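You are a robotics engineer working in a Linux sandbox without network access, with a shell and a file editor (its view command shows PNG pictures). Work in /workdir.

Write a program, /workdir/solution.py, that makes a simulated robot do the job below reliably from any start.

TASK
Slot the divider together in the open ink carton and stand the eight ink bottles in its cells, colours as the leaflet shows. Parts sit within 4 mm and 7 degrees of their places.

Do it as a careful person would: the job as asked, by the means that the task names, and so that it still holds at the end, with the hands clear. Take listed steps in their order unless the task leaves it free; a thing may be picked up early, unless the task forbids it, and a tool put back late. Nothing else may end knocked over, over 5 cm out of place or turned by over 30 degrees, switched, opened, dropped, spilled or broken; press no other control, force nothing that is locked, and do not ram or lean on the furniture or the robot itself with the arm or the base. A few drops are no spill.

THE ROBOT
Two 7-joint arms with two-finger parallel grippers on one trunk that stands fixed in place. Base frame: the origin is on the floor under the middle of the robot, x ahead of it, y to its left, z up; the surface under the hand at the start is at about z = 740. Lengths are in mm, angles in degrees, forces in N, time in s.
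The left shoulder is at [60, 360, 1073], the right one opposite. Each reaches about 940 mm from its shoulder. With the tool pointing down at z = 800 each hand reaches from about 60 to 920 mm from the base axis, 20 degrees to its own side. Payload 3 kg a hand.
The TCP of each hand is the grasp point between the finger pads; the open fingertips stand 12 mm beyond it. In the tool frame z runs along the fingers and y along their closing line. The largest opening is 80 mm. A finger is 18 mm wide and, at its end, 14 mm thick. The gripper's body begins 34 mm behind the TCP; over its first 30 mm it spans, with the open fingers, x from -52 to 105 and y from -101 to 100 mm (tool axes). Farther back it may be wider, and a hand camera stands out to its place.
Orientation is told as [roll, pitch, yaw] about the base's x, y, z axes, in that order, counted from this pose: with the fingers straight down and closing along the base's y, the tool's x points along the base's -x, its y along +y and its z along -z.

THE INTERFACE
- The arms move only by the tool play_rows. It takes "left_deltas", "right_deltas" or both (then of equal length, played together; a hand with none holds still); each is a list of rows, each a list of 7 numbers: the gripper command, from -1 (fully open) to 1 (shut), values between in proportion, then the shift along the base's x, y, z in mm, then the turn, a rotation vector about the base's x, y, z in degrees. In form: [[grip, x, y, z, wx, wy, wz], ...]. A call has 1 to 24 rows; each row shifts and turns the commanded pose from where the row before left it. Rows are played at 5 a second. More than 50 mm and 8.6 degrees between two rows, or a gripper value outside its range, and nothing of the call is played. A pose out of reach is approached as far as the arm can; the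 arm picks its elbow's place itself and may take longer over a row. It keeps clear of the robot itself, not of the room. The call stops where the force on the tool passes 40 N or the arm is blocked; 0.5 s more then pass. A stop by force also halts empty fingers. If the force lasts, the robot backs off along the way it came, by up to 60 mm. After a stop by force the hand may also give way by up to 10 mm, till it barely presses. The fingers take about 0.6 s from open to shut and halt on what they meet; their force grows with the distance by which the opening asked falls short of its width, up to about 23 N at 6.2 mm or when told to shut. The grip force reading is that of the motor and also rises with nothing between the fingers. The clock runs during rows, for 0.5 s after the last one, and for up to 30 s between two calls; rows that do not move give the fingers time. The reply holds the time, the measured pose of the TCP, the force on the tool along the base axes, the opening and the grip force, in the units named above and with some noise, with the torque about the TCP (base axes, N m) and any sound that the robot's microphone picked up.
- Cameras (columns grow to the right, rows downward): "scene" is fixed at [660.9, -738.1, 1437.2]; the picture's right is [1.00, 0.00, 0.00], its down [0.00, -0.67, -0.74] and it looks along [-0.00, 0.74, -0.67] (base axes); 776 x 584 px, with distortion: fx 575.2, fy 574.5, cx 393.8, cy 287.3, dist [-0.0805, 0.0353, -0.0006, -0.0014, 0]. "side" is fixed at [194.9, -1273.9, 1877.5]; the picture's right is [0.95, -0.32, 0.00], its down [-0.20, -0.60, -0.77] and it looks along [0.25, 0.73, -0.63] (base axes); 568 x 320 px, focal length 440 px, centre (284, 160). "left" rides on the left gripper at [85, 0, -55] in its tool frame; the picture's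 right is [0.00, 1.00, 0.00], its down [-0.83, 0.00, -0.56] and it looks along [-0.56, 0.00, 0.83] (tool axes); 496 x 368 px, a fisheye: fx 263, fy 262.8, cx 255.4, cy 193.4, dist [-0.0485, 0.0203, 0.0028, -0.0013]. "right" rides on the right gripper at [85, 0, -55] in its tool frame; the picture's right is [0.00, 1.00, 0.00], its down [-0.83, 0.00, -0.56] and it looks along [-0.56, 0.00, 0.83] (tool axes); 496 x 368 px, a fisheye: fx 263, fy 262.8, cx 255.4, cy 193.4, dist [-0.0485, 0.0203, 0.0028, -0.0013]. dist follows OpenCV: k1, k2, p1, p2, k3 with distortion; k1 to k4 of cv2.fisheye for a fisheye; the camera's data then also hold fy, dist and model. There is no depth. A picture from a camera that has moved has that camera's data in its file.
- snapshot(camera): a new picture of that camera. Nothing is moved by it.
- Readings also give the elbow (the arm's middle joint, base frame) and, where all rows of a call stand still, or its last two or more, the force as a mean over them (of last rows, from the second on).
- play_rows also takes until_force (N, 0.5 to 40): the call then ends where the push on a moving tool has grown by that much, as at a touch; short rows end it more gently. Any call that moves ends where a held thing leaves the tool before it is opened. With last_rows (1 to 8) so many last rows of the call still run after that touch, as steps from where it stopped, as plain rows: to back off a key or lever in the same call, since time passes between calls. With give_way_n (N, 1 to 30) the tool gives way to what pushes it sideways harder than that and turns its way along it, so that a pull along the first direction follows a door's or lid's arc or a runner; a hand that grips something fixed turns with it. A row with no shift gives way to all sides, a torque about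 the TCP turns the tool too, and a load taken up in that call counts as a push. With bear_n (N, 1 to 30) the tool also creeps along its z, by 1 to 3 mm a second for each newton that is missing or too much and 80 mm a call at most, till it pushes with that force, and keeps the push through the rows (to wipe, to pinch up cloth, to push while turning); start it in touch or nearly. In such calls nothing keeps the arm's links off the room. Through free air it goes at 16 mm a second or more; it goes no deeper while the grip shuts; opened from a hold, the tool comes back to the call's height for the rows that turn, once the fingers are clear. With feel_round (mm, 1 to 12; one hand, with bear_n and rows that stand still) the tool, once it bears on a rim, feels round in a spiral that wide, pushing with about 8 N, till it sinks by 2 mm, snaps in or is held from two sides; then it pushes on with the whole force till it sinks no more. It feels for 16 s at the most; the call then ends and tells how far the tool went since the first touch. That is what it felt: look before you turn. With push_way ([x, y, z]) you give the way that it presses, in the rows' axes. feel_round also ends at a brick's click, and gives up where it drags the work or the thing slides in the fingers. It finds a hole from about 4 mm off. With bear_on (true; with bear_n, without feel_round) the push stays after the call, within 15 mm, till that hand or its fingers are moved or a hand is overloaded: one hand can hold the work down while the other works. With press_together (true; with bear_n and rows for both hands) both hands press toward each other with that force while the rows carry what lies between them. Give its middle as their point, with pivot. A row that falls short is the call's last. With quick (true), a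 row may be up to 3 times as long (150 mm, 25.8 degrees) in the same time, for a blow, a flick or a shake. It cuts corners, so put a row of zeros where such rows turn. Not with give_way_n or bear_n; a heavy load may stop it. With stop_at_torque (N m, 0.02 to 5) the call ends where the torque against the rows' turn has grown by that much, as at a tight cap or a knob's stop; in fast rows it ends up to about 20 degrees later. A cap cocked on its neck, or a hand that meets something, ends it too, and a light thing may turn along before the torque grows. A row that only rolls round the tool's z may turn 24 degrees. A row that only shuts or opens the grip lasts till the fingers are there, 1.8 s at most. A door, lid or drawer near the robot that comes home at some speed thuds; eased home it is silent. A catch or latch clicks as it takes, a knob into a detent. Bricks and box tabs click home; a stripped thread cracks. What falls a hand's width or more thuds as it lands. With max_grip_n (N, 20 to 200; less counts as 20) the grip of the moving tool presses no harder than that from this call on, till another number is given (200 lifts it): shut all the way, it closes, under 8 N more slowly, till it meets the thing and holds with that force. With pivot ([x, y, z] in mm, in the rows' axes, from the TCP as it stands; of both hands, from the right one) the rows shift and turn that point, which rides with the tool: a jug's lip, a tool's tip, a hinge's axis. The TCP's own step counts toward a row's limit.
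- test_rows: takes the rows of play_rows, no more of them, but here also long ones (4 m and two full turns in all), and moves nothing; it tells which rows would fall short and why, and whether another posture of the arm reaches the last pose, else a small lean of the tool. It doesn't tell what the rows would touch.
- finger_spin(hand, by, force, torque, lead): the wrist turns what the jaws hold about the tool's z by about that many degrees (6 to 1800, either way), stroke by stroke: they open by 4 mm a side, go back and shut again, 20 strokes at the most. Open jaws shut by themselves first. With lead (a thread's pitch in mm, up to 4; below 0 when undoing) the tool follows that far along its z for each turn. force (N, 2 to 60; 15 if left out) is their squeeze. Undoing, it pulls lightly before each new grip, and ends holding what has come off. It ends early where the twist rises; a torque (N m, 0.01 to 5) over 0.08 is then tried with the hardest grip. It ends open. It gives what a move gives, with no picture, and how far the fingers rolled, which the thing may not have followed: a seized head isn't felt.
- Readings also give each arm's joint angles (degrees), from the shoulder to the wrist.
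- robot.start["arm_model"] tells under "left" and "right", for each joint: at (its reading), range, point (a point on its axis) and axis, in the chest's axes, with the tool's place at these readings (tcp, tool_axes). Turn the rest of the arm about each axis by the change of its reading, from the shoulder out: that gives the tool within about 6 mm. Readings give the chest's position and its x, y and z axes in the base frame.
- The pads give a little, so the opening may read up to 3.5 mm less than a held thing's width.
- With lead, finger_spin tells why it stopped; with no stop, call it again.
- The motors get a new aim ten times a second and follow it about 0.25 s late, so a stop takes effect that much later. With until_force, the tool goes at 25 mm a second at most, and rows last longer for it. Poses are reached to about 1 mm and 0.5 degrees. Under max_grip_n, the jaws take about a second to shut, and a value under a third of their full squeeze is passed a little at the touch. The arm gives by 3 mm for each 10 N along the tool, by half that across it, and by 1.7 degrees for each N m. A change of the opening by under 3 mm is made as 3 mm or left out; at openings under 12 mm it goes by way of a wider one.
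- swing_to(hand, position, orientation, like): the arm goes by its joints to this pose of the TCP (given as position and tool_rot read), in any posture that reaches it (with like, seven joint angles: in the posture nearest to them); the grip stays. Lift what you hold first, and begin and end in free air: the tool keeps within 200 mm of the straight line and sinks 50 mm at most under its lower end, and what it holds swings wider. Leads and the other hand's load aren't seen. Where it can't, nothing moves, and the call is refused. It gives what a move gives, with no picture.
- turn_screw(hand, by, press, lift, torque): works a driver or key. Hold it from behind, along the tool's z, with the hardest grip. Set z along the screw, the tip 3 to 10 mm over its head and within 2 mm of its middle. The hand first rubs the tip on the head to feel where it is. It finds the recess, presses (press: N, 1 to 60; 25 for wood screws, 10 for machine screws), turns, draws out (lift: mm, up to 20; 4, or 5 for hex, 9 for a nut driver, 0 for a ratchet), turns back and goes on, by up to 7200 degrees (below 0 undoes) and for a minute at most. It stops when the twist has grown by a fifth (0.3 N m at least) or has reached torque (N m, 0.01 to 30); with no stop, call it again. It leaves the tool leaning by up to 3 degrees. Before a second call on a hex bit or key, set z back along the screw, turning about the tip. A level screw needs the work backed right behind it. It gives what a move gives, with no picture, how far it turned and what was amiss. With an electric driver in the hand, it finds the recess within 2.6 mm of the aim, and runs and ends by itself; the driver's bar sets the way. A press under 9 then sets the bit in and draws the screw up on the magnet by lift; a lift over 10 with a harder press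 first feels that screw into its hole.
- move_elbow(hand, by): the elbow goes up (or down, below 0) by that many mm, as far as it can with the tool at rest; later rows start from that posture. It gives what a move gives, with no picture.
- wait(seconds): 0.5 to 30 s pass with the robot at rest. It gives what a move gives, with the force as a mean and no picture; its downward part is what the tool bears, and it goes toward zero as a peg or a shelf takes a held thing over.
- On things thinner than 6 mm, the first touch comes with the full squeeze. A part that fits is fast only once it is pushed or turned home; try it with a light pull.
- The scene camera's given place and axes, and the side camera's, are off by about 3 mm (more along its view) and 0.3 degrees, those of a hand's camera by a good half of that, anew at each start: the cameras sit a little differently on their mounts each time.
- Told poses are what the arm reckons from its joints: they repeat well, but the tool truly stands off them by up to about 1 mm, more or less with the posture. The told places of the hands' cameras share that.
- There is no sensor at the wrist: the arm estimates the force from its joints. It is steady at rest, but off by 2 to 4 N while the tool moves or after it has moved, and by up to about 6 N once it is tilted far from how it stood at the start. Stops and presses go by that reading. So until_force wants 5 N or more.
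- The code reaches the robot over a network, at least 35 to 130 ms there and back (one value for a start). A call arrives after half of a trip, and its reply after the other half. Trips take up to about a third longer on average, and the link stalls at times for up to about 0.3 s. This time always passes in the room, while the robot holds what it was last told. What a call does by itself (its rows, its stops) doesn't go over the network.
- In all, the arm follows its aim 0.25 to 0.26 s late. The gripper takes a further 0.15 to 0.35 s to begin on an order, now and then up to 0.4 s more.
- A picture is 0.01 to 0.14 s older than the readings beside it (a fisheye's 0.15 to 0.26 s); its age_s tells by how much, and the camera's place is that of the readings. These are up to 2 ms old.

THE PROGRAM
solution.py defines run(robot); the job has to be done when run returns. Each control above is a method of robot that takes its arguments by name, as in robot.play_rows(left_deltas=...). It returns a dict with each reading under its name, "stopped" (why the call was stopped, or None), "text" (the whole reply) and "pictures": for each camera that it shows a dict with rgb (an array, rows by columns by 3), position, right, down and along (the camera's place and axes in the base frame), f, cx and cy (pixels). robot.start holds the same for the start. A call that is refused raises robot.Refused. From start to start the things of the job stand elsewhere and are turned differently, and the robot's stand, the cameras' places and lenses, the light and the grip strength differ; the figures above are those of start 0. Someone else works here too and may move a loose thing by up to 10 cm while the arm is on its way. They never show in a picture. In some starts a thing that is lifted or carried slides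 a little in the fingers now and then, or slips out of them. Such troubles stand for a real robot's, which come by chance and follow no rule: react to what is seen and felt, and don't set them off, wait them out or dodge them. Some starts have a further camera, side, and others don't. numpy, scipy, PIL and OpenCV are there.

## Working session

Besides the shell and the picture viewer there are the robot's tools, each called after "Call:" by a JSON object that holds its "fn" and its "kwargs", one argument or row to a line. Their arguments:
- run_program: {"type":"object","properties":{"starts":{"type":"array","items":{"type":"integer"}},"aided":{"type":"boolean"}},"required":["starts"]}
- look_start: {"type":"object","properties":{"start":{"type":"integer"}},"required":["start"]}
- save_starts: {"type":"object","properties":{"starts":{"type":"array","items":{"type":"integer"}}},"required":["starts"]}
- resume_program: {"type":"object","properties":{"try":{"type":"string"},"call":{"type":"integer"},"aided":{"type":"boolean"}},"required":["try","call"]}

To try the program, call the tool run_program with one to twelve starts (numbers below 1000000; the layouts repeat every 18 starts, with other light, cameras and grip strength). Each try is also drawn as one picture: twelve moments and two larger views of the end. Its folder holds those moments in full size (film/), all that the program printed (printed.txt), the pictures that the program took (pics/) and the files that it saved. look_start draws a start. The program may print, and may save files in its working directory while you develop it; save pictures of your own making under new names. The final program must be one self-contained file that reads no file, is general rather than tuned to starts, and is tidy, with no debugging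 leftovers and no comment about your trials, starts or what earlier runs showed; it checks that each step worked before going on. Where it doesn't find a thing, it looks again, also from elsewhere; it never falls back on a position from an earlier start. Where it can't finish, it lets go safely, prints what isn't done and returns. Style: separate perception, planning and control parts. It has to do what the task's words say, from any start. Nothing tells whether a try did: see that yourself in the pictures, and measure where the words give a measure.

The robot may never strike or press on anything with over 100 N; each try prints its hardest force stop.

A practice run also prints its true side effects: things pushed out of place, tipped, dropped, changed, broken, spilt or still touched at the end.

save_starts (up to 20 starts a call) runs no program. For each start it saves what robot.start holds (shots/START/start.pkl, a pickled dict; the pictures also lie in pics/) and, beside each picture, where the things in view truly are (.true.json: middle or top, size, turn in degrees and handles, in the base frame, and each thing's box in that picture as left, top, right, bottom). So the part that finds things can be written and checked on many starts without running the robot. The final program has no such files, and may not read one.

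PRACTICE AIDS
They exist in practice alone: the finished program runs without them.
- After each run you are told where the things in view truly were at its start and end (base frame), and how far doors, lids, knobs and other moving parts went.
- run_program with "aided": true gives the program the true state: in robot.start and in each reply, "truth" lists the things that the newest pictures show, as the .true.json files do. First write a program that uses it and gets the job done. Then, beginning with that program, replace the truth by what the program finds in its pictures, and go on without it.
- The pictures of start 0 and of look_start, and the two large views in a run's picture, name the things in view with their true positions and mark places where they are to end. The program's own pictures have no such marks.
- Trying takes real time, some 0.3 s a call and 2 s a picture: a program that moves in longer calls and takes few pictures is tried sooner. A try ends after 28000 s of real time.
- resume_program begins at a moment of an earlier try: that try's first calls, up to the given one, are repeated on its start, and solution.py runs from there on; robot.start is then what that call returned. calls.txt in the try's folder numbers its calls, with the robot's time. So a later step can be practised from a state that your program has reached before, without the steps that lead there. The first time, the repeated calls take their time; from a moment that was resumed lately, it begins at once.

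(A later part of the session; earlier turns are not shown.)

View /workdir/tmp/m0.jpg

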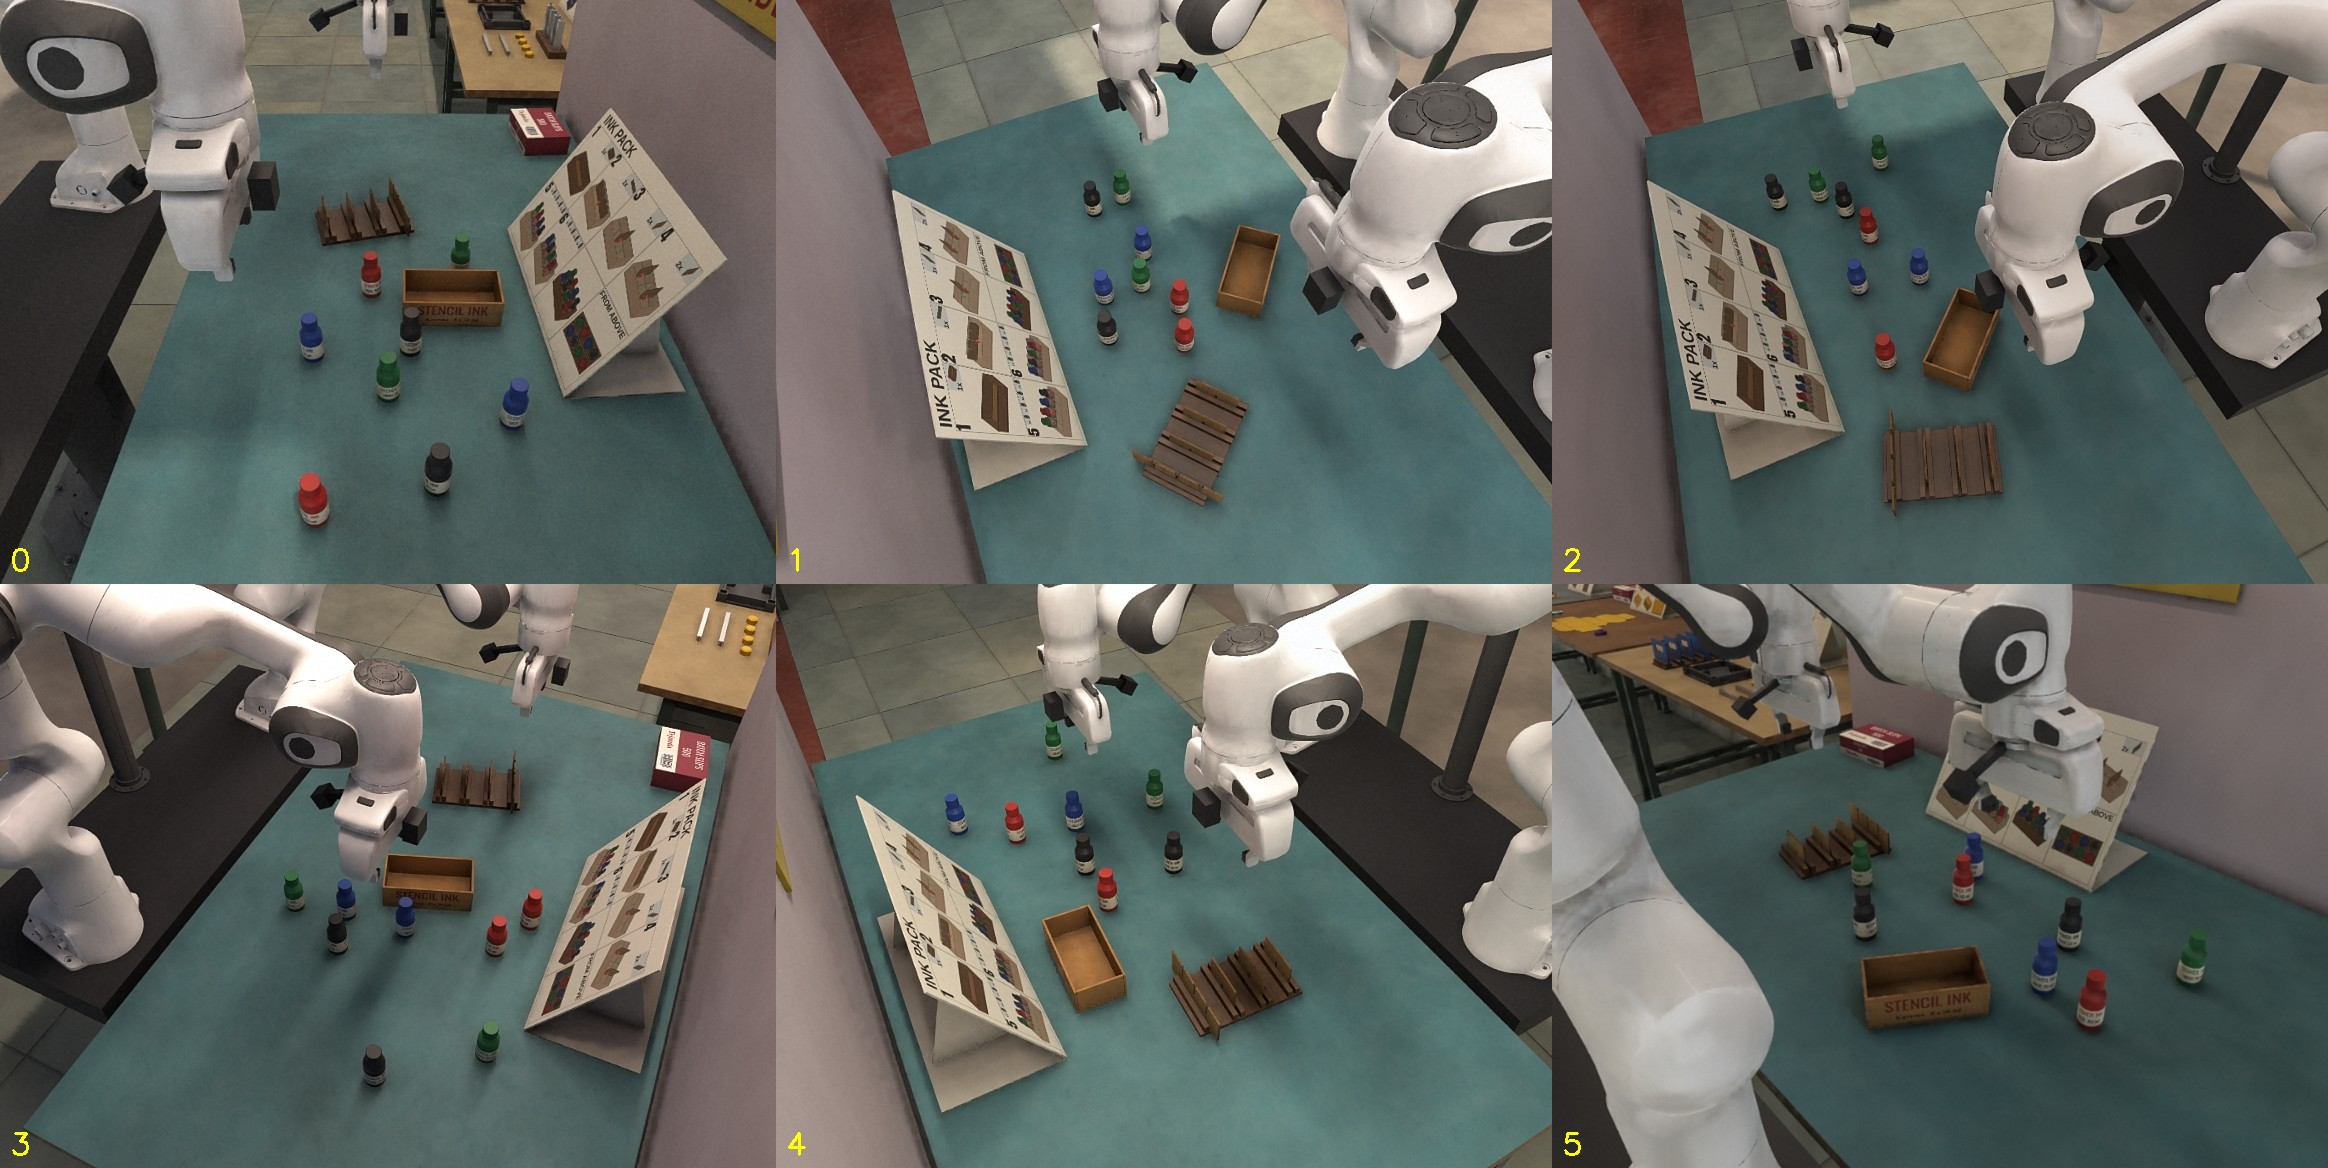

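View /workdir/tmp/m1.jpg

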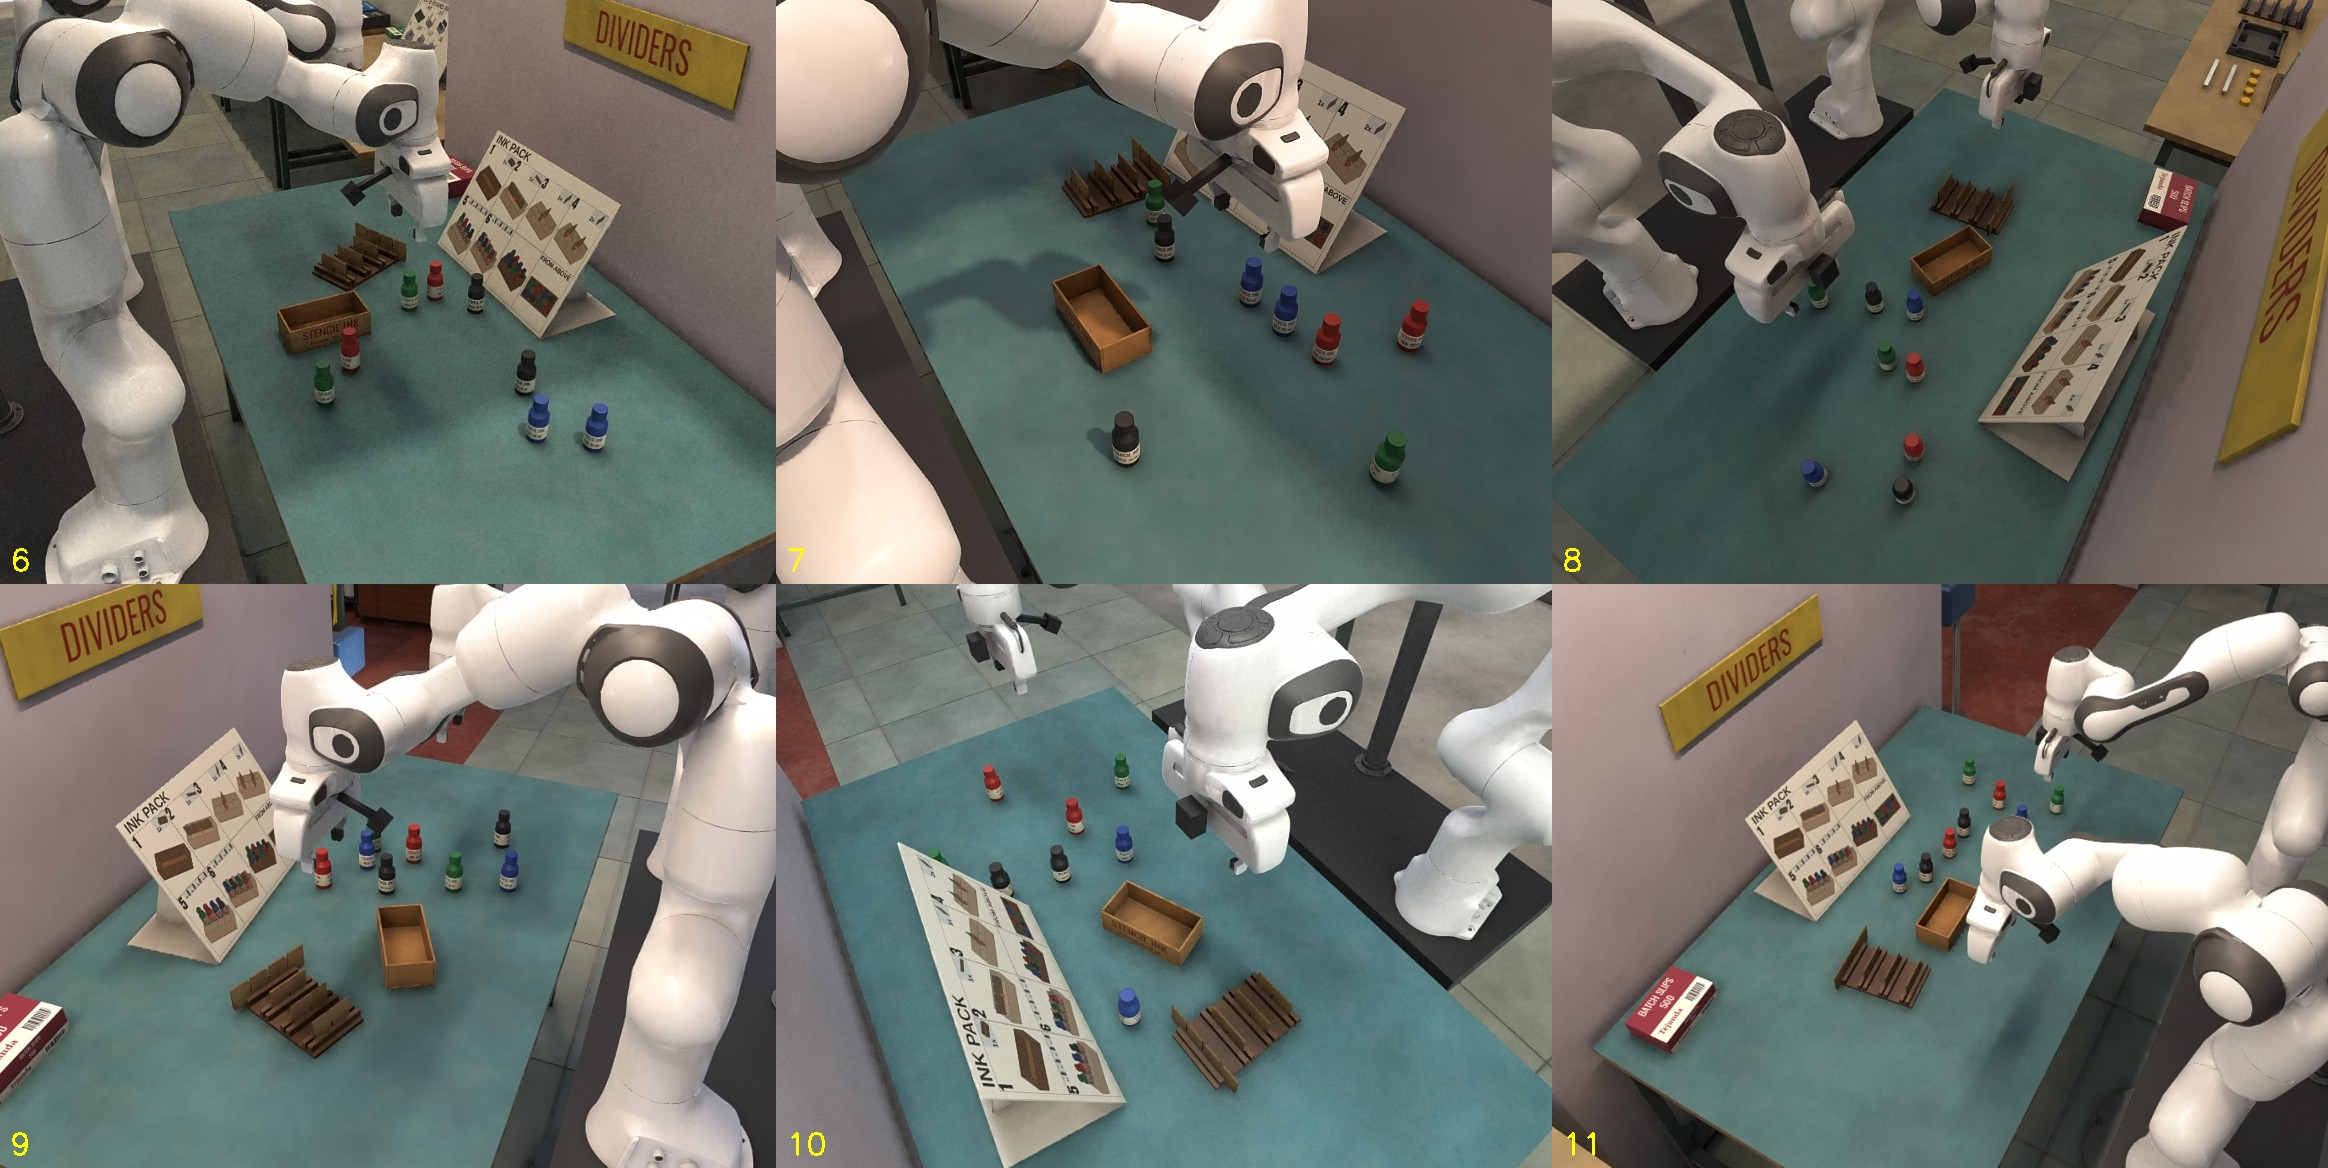

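View /workdir/tmp/m2.jpg

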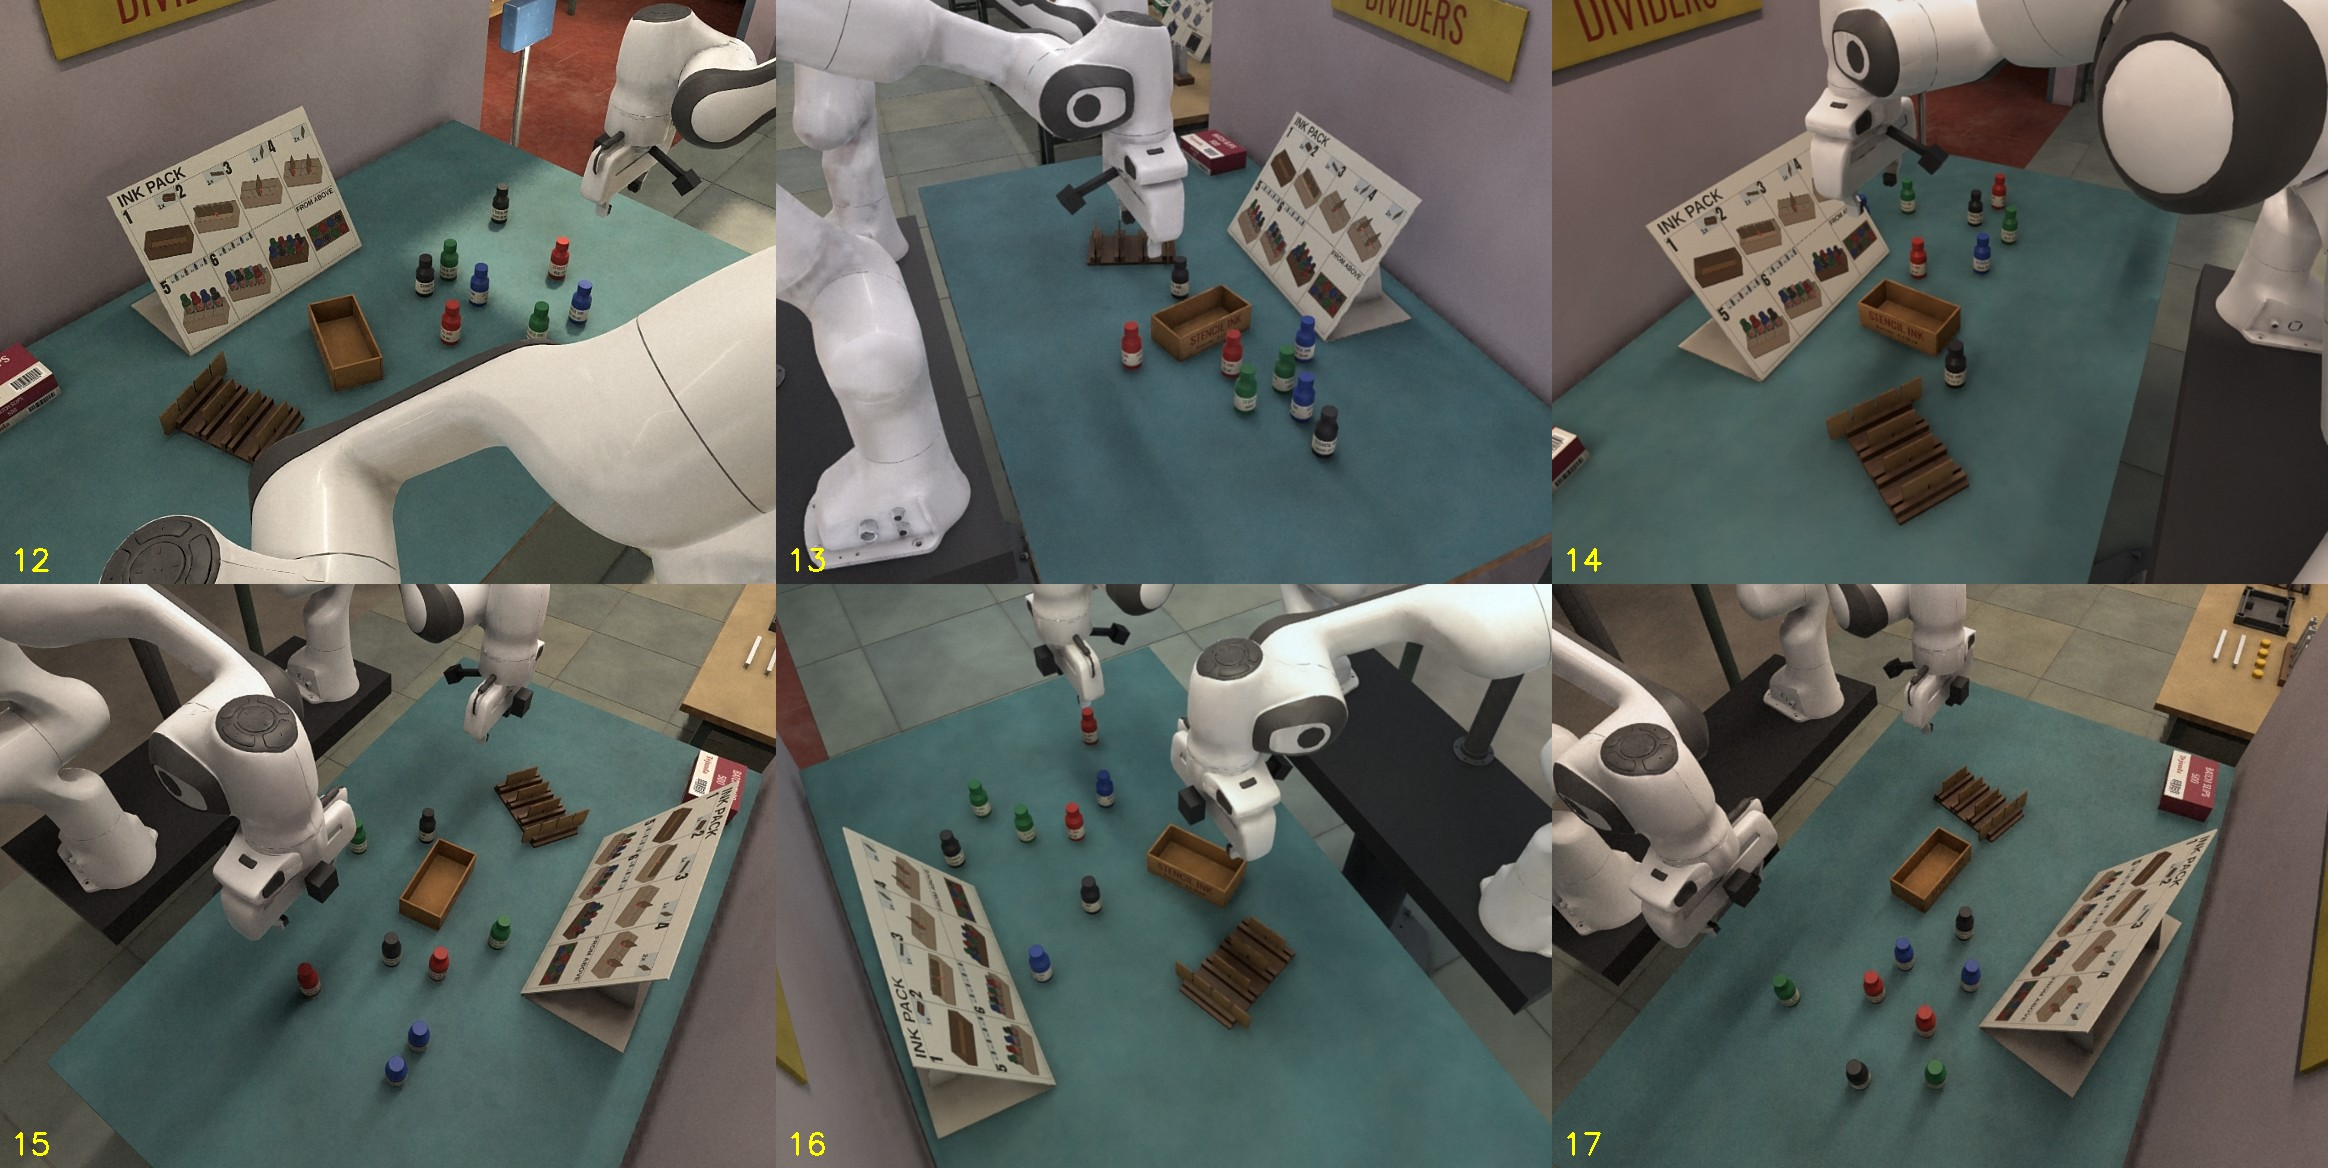

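```bash
cd /workdir; cat > solution.py <<'E'
import numpy as np, json
from scipy.spatial.transform import Rotation as Rot
R0=np.diag([-1.,1,-1])
def rot(rpy): return Rot.from_euler('xyz',rpy,degrees=True)
class A:
    def __init__(s,robot): s.r=robot; s.last=robot.start; s.g={'left':-1,'right':-1}
    def go(s,h,p,rpy,g=None):
        p0=np.array(s.last[h+'_position']); r0=rot(s.last[h+'_tool_rot'])
        d=np.array(p)-p0; w=(rot(rpy)*r0.inv()).as_rotvec(degrees=True)
        n=int(max(1,np.ceil(np.linalg.norm(d)/45),np.ceil(np.linalg.norm(w)/8)))
        if g is not None: s.g[h]=g
        rows=[[s.g[h],*(d/n),*(w/n)]]*n
        for i in range(0,n,24):
            s.last=s.r.play_rows(**{h+'_deltas':[list(map(float,x)) for x in rows[i:i+24]]})
        print(h,p,rpy,s.last[h+'_position'],s.last[h+'_tool_rot'],s.last['stopped'],s.last['time'],list(s.last['pictures']))
    def snap(s,c):
        r=s.r.snapshot(camera=c); return r
def run(robot):
    a=A(robot)
    print(json.dumps(robot.start.get('truth'))[:3000])
    a.go('right',[700,-100,1000],[0,-25,0]); 
    print(a.last['text'])
    r=a.snap('right'); print(r['text']); print(r.keys()); print(r.get('truth'))
    a.go('right',[760,-100,960],[0,-25,0]); a.snap('right')
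    a.go('right',[800,-200,880],[0,-25,0]); a.snap('right')
    a.go('right',[800,-200,1000],[0,-25,0])
    a.go('right',[750,-24,900],[0,0,0]); a.snap('right')
    a.go('right',[750,-24,900],[0,0,80]); a.snap('right')
    a.go('right',[568,-399,950],[0,0,0])
    a.go('right',[568,-399,860],[0,0,0]); a.snap('right')
    a.go('left',[600,226,900],[0,0,14]); a.snap('left')
    a.go('left',[480,195,850],[0,-20,14]); a.snap('left')
    a.go('left',[630,232,840],[0,0,14]); a.snap('left')
    a.go('left',[606,226,880],[0,0,-76]); a.snap('left')
    a.go('left',[679,244,830],[0,0,-76]); a.snap('left')
E
```

```text
(no output)
```

Call:
{"fn": "run_program", "kwargs": {
  "starts": [0],
  "aided": true
}}

```text
start 0: the program ran to its end; ended at 26 s after 24 calls; force stops 0; side effects: none; picture: runs/002_start0/film.png
truly, at the start (base frame, mm): open ink carton middle [765.0, -24.0, 767.0], turned -1.0 degrees; long divider strip middle [679.0, 244.0, 772.0], turned -76.0 degrees; short divider strip middle [533.0, 207.0, 772.0], turned -76.0 degrees; short divider strip middle [582.0, 220.0, 772.0], turned -76.0 degrees; short divider strip middle [630.0, 232.0, 772.0], turned -76.0 degrees; black stencil ink bottle middle [693.0, -120.0, 783.0], turned 127.0 degrees; black stencil ink bottle middle [721.0, -358.0, 783.0], turned 25.0 degrees; blue stencil ink bottle middle [835.0, -258.0, 783.0], turned 118.0 degrees; blue stencil ink bottle middle [539.0, -132.0, 783.0], turned -143.0 degrees; red stencil ink bottle middle [628.0, 16.0, 783.0], turned 112.0 degrees; red stencil ink bottle middle [568.0, -399.0, 783.0], turned 51.0 degrees; green stencil ink bottle middle [658.0, -209.0, 783.0], turned -62.0 degrees; green stencil ink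 bottle middle [788.0, 66.0, 783.0], turned -59.0 degrees; strip rack middle [606.0, 226.0, 751.0], turned -76.0 degrees
truly, at the end (base frame, mm): open ink carton middle [765.0, -24.0, 767.0], turned -1.0 degrees; long divider strip middle [679.0, 244.0, 772.0], turned -76.0 degrees; short divider strip middle [533.0, 207.0, 772.0], turned -76.0 degrees; short divider strip middle [582.0, 220.0, 772.0], turned -76.0 degrees; short divider strip middle [630.0, 232.0, 772.0], turned -76.0 degrees; black stencil ink bottle middle [693.0, -120.0, 783.0], turned 127.0 degrees; black stencil ink bottle middle [721.0, -358.0, 783.0], turned 25.0 degrees; blue stencil ink bottle middle [835.0, -258.0, 783.0], turned 118.0 degrees; blue stencil ink bottle middle [539.0, -132.0, 783.0], turned -143.0 degrees; red stencil ink bottle middle [628.0, 16.0, 783.0], turned 112.0 degrees; red stencil ink bottle middle [568.0, -399.0, 783.0], turned 51.0 degrees; green stencil ink bottle middle [658.0, -209.0, 783.0], turned -62.0 degrees; green stencil ink bottle middle [788.0, 66.0, 783.0], turned -59.0 degrees; strip rack middle [606.0, 226.0, 751.0], turned -76.0 degrees; ink pack leaflet middle [1005.0, -5.0, 873.0], turned -87.0 degrees
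, 783.0], 'size': [34.0, 34.0, 86.0], 'yaw': 127.0, 'tilt': 0, 'foot_top_z': [740.0, 826.0]}, {'name': 'black stencil ink bottle', 'centre': [721.0, -358.0, 783.0], 'size': [34.0, 34.0, 86.0], 'yaw': 25.0, 'tilt': 0, 'foot_top_z': [740.0, 826.0]}, {'name': 'blue stencil ink bottle', 'centre': [835.0, -258.0, 783.0], 'size': [34.0, 34.0, 86.0], 'yaw': 118.0, 'tilt': 0, 'foot_top_z': [740.0, 826.0]}, {'name': 'blue stencil ink bottle', 'centre': [539.0, -132.0, 783.0], 'size': [34.0, 34.0, 86.0], 'yaw': -143.0, 'tilt': 0, 'foot_top_z': [740.0, 826.0]}, {'name': 'red stencil ink bottle', 'centre': [628.0, 16.0, 783.0], 'size': [34.0, 34.0, 86.0], 'yaw': 112.0, 'tilt': 0, 'foot_top_z': [740.0, 826.0]}, {'name': 'red stencil ink bottle', 'centre': [568.0, -399.0, 783.0], 'size': [34.0, 34.0, 86.0], 'yaw': 51.0, 'tilt': 0, 'foot_top_z': [740.0, 826.0]}, {'name': 'green stencil ink bottle', 'centre': [658.0, -209.0, 783.0], 'size': [34.0, 34.0, 86.0], 'yaw': -62.0, 'tilt': 0, 'foot_top_z': [740.0, 826.0]}, {'name': 'green stencil ink bottle', 'centre': [788.0, 66.0, 783.0], 'size': [34.0, 34.0, 86.0], 'yaw': -59.0, 'tilt': 0, 'foot_top_z': [740.0, 826.0]}, {'name': 'strip rack', 'centre': [606.0, 226.0, 751.0], 'size': [110.0, 186.0, 22.0], 'yaw': -76.0, 'tilt': 0, 'foot_top_z': [740.0, 762.0]}, {'name': 'ink pack leaflet', 'centre': [1005.0, -5.0, 873.0], 'size': [420.0, 193.0, 265.0], 'yaw': -87.0, 'tilt': 0, 'foot_top_z': [740.0, 1005.0]}]
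right [760, -100, 960] [0, -25, 0] [759.6, -99.7, 959.9] [0.0, -24.8, 0.0] None 3.0 []
right [800, -200, 880] [0, -25, 0] [799.8, -199.1, 880.8] [-0.1, -25.3, 0.0] None 5.1 []
right [800, -200, 1000] [0, -25, 0] [799.9, -200.8, 1000.0] [0.0, -25.0, 0.1] None 7.1 []
right [750, -24, 900] [0, 0, 0] [751.0, -24.5, 899.9] [-0.1, -0.2, -0.3] None 8.6 []
right [750, -24, 900] [0, 0, 80] [749.6, -24.2, 900.2] [0.2, 0.4, 80.2] None 11.5 []
right [568, -399, 950] [0, 0, 0] [567.9, -398.8, 948.9] [0.3, 0.0, 0.0] None 15.1 []
right [568, -399, 860] [0, 0, 0] [567.6, -399.0, 861.1] [-0.2, -0.1, 0.0] None 16.8 []
left [600, 226, 900] [0, 0, 14] [599.8, 225.8, 899.9] [0.1, 0.0, 13.8] None 18.4 []
left [480, 195, 850] [0, -20, 14] [479.9, 194.3, 850.7] [-0.1, -20.0, 14.2] None 20.0 []
left [630, 232, 840] [0, 0, 14] [630.2, 232.8, 840.4] [-0.1, 0.3, 13.7] None 21.5 []
left [606, 226, 880] [0, 0, -76] [606.0, 224.7, 879.3] [0.1, -0.2, -75.8] None 24.7 []
left [679, 244, 830] [0, 0, -76] [678.9, 244.0, 830.1] [0.0, -0.1, -75.8] None 26.0 []
```

```bash
cd /workdir; ls runs/002_start0 runs/002_start0/pics; cat runs/002_start0/calls.txt | head -30; sed -n 2,25p runs/002_start0/printed.txt | cut -c1-400; cat > tmp/mt.py <<'E'
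import cv2, numpy as np, sys
# usage: mt.py out cols scale files...
out,cols,sc=sys.argv[1],int(sys.argv[2]),float(sys.argv[3])
ims=[cv2.imread(f) for f in sys.argv[4:]]
h,w=ims[0].shape[:2]
ims=[cv2.resize(im,(int(w*sc),int(h*sc)),interpolation=cv2.INTER_CUBIC if sc>1 else cv2.INTER_AREA) for im in ims]
for im,f in zip(ims,sys.argv[4:]): cv2.putText(im,f.split('/')[-1][:-4],(4,14),0,0.45,(0,255,255),1)
while len(ims)%cols: ims.append(ims[0]*0)
cv2.imwrite(out,np.vstack([np.hstack(ims[i:i+cols]) for i in range(0,len(ims),cols)]))
E
python3 tmp/mt.py tmp/a.png 3 1 $(ls runs/002_start0/pics/*.png | grep -v 000_)
```

```text
runs/002_start0:
calls.txt
film
film.png
pics
printed.txt
solution.py

runs/002_start0/pics:
000_left.json
000_left.png
000_right.json
000_right.png
000_scene.json
000_scene.png
000_side.json
000_side.png
002_right.json
002_right.png
004_right.json
004_right.png
007_right.json
007_right.png
010_right.json
010_right.png
013_right.json
013_right.png
017_right.json
017_right.png
019_left.json
019_left.png
021_left.json
021_left.png
023_left.json
023_left.png
026_left.json
026_left.png
028_left.json
028_left.png
1 2.0 s play_rows
2 2.0 s snapshot
3 3.0 s play_rows
4 3.1 s snapshot
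5 5.1 s play_rows
6 5.1 s snapshot
7 7.1 s play_rows
8 8.6 s play_rows
9 8.7 s snapshot
10 11.5 s play_rows
11 11.6 s snapshot
12 15.1 s play_rows
13 16.8 s play_rows
14 16.9 s snapshot
15 18.4 s play_rows
16 18.5 s snapshot
17 20.0 s play_rows
18 20.1 s snapshot
19 21.5 s play_rows
20 21.6 s snapshot
21 24.7 s play_rows
22 24.8 s snapshot
23 26.0 s play_rows
24 26.1 s snapshot
right [700, -100, 1000] [0, -25, 0] [700.9, -100.2, 999.6] [-0.1, -24.9, 0.0] None 2.0 []
time: 2.0
left_position: [638.3, 247.9, 1071.6]
left_tool_rot: [0.0, 0.0, 0.0]
left_wrist_force: [-0.1, 0.3, -0.5]
left_ft_torque: [-0.02, 0.05, -0.01]
left_opening: 80.0
left_grasp_force: 0.0
left_joint angles: [6.8, 7.1, 4.3, 109.5, -0.6, 63.4, 11.4]
left_elbow: [179.0, 340.0, 1376.9]
right_position: [700.9, -100.2, 999.6]
right_tool_rot: [-0.1, -24.9, 0.0]
right_wrist_force: [1.6, 2.7, -0.1]
right_ft_torque: [-0.48, 0.22, -0.03]
right_opening: 80.0
right_grasp_force: 0.0
right_joint angles: [13.7, 20.2, 9.5, 109.7, -25.8, 29.5, 42.3]
right_elbow: [237.0, -303.2, 1341.1]
right joints allow a turn about the tool's z of: [130.0, -270.0]
chest position: [0.0, -0.1, 1072.9]
chest axes: [[1.0, 0.0002, 0.0], [-0.0002, 1.0, 0.0], [0.0, 0.0, 1.0]]
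taken
dict_keys(['stopped', 'text', 'taken', 'truth', 'pictures'])
[{'name': 'open ink carton', 'centre': [765.0, -24.0, 767.0], 'size': [165.0, 85.0, 54.0], 'yaw': -1.0, 'tilt': 0, 'foot_top_z': [740.0, 794.0]}, {'name': 'long divider strip', 'centre': [679.0, 244.0, 772.0], 'size': [156.0, 3.0, 48.0], 'yaw': -76.0, 'tilt': 0, 'foot_top_z': [748.0, 796.0]}, {'name': 'short divider strip', 'centre': [533.0, 207.0, 772.0], 'size': [76.0, 3.0, 48.0], 'yaw': -76.0, 
```

View /workdir/tmp/a.png

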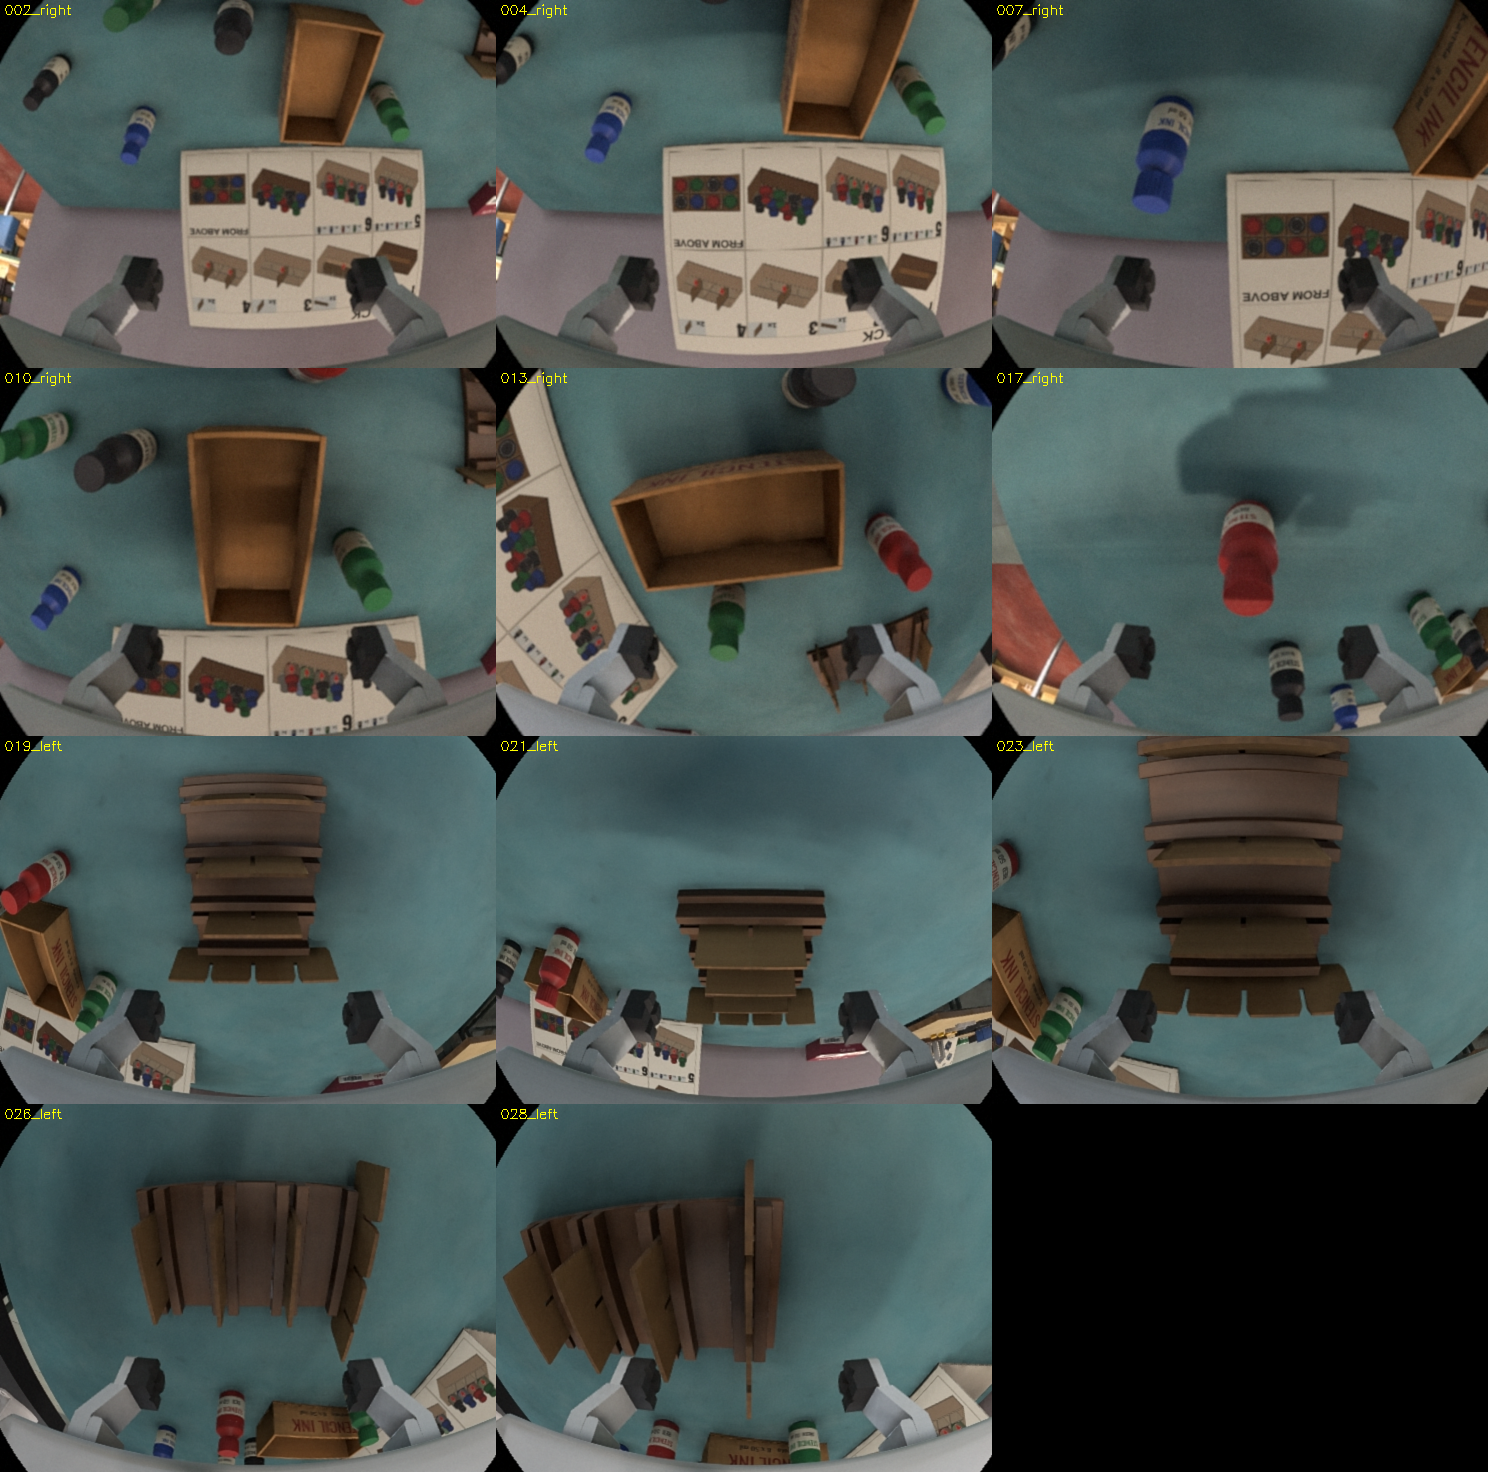

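```bash
cd /workdir; ls runs/002_start0/film; python3 -c "
import cv2; im=cv2.imread('runs/002_start0/film.png'); print(im.shape)"; cat runs/002_start0/pics/004_right.json
cat > tmp/cam.py <<'E'
import numpy as np, cv2, json
def load(path):
    c=json.load(open(path[:-4]+'.json')); c['rgb']=cv2.imread(path)[:,:,::-1].copy(); return c
def project(c,P):
    P=np.asarray(P,float); R=np.array([c['right'],c['down'],c['along']]); q=(P-np.array(c['position']))@R.T
    fy=c.get('fy',c['f']); m=c.get('model')
    if m=='fisheye':
        r=np.hypot(q[...,0],q[...,1])+1e-9; th=np.arctan2(r,q[...,2]); k=c['dist']
        td=th*(1+k[0]*th**2+k[1]*th**4+k[2]*th**6+k[3]*th**8); x=q[...,0]/r*td; y=q[...,1]/r*td
    else:
        x=q[...,0]/q[...,2]; y=q[...,1]/q[...,2]
        if m:
            k1,k2,p1,p2,k3=c['dist']; r2=x*x+y*y; s=1+k1*r2+k2*r2**2+k3*r2**3
            x,y=x*s+2*p1*x*y+p2*(r2+2*x*x), y*s+p1*(r2+2*y*y)+2*p2*x*y
    return np.stack([c['f']*x+c['cx'],fy*y+c['cy']],-1)
def ortho(c,o,u,v,nu,nv):
    U,V=np.meshgrid(np.arange(nu),np.arange(nv)); P=np.array(o)+U[...,None]*np.array(u)+V[...,None]*np.array(v)
    p=project(c,P).astype(np.float32); return cv2.remap(c['rgb'],p[...,0],p[...,1],cv2.INTER_CUBIC)
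E
cat > tmp/l.py <<'E'
import sys; sys.path.insert(0,'tmp')
from cam import *
yaw=np.radians(-87); u=np.array([np.cos(yaw),np.sin(yaw),0]); n=np.array([-np.sin(yaw),np.cos(yaw),0])
out=[]
for f in ['004_right','000_scene']:
    c=load(f'runs/002_start0/pics/{f}.png')
    t=np.radians(30); up=n*np.sin(t)+np.array([0,0,np.cos(t)])
    o=np.array([1005,-5,742.])-n*96.5-u*230+up*330
    out.append(ortho(c,o,u*.6,-up*.6,770,580))
cv2.imwrite('tmp/a.png',np.hstack(out)[:,:,::-1])
E
python3 tmp/l.py
```

```text
00_0s.png
01_0s.png
02_5s.png
03_5s.png
04_12s.png
05_12s.png
06_17s.png
07_17s.png
08_25s.png
09_25s.png
10_26s.png
11_26s.png
(1000, 1280, 3)
{"position": [659.2, -100.4, 974.8], "right": [0.0009, 1.0, 0.0001], "down": [0.513, -0.0005, 0.8584], "along": [0.8584, -0.0008, -0.513], "f": 263.0, "cx": 255.4, "cy": 193.4, "fy": 262.8, "dist": [-0.0485, 0.0203, 0.0028, -0.0013], "model": "fisheye", "age_s": 0.183}
```

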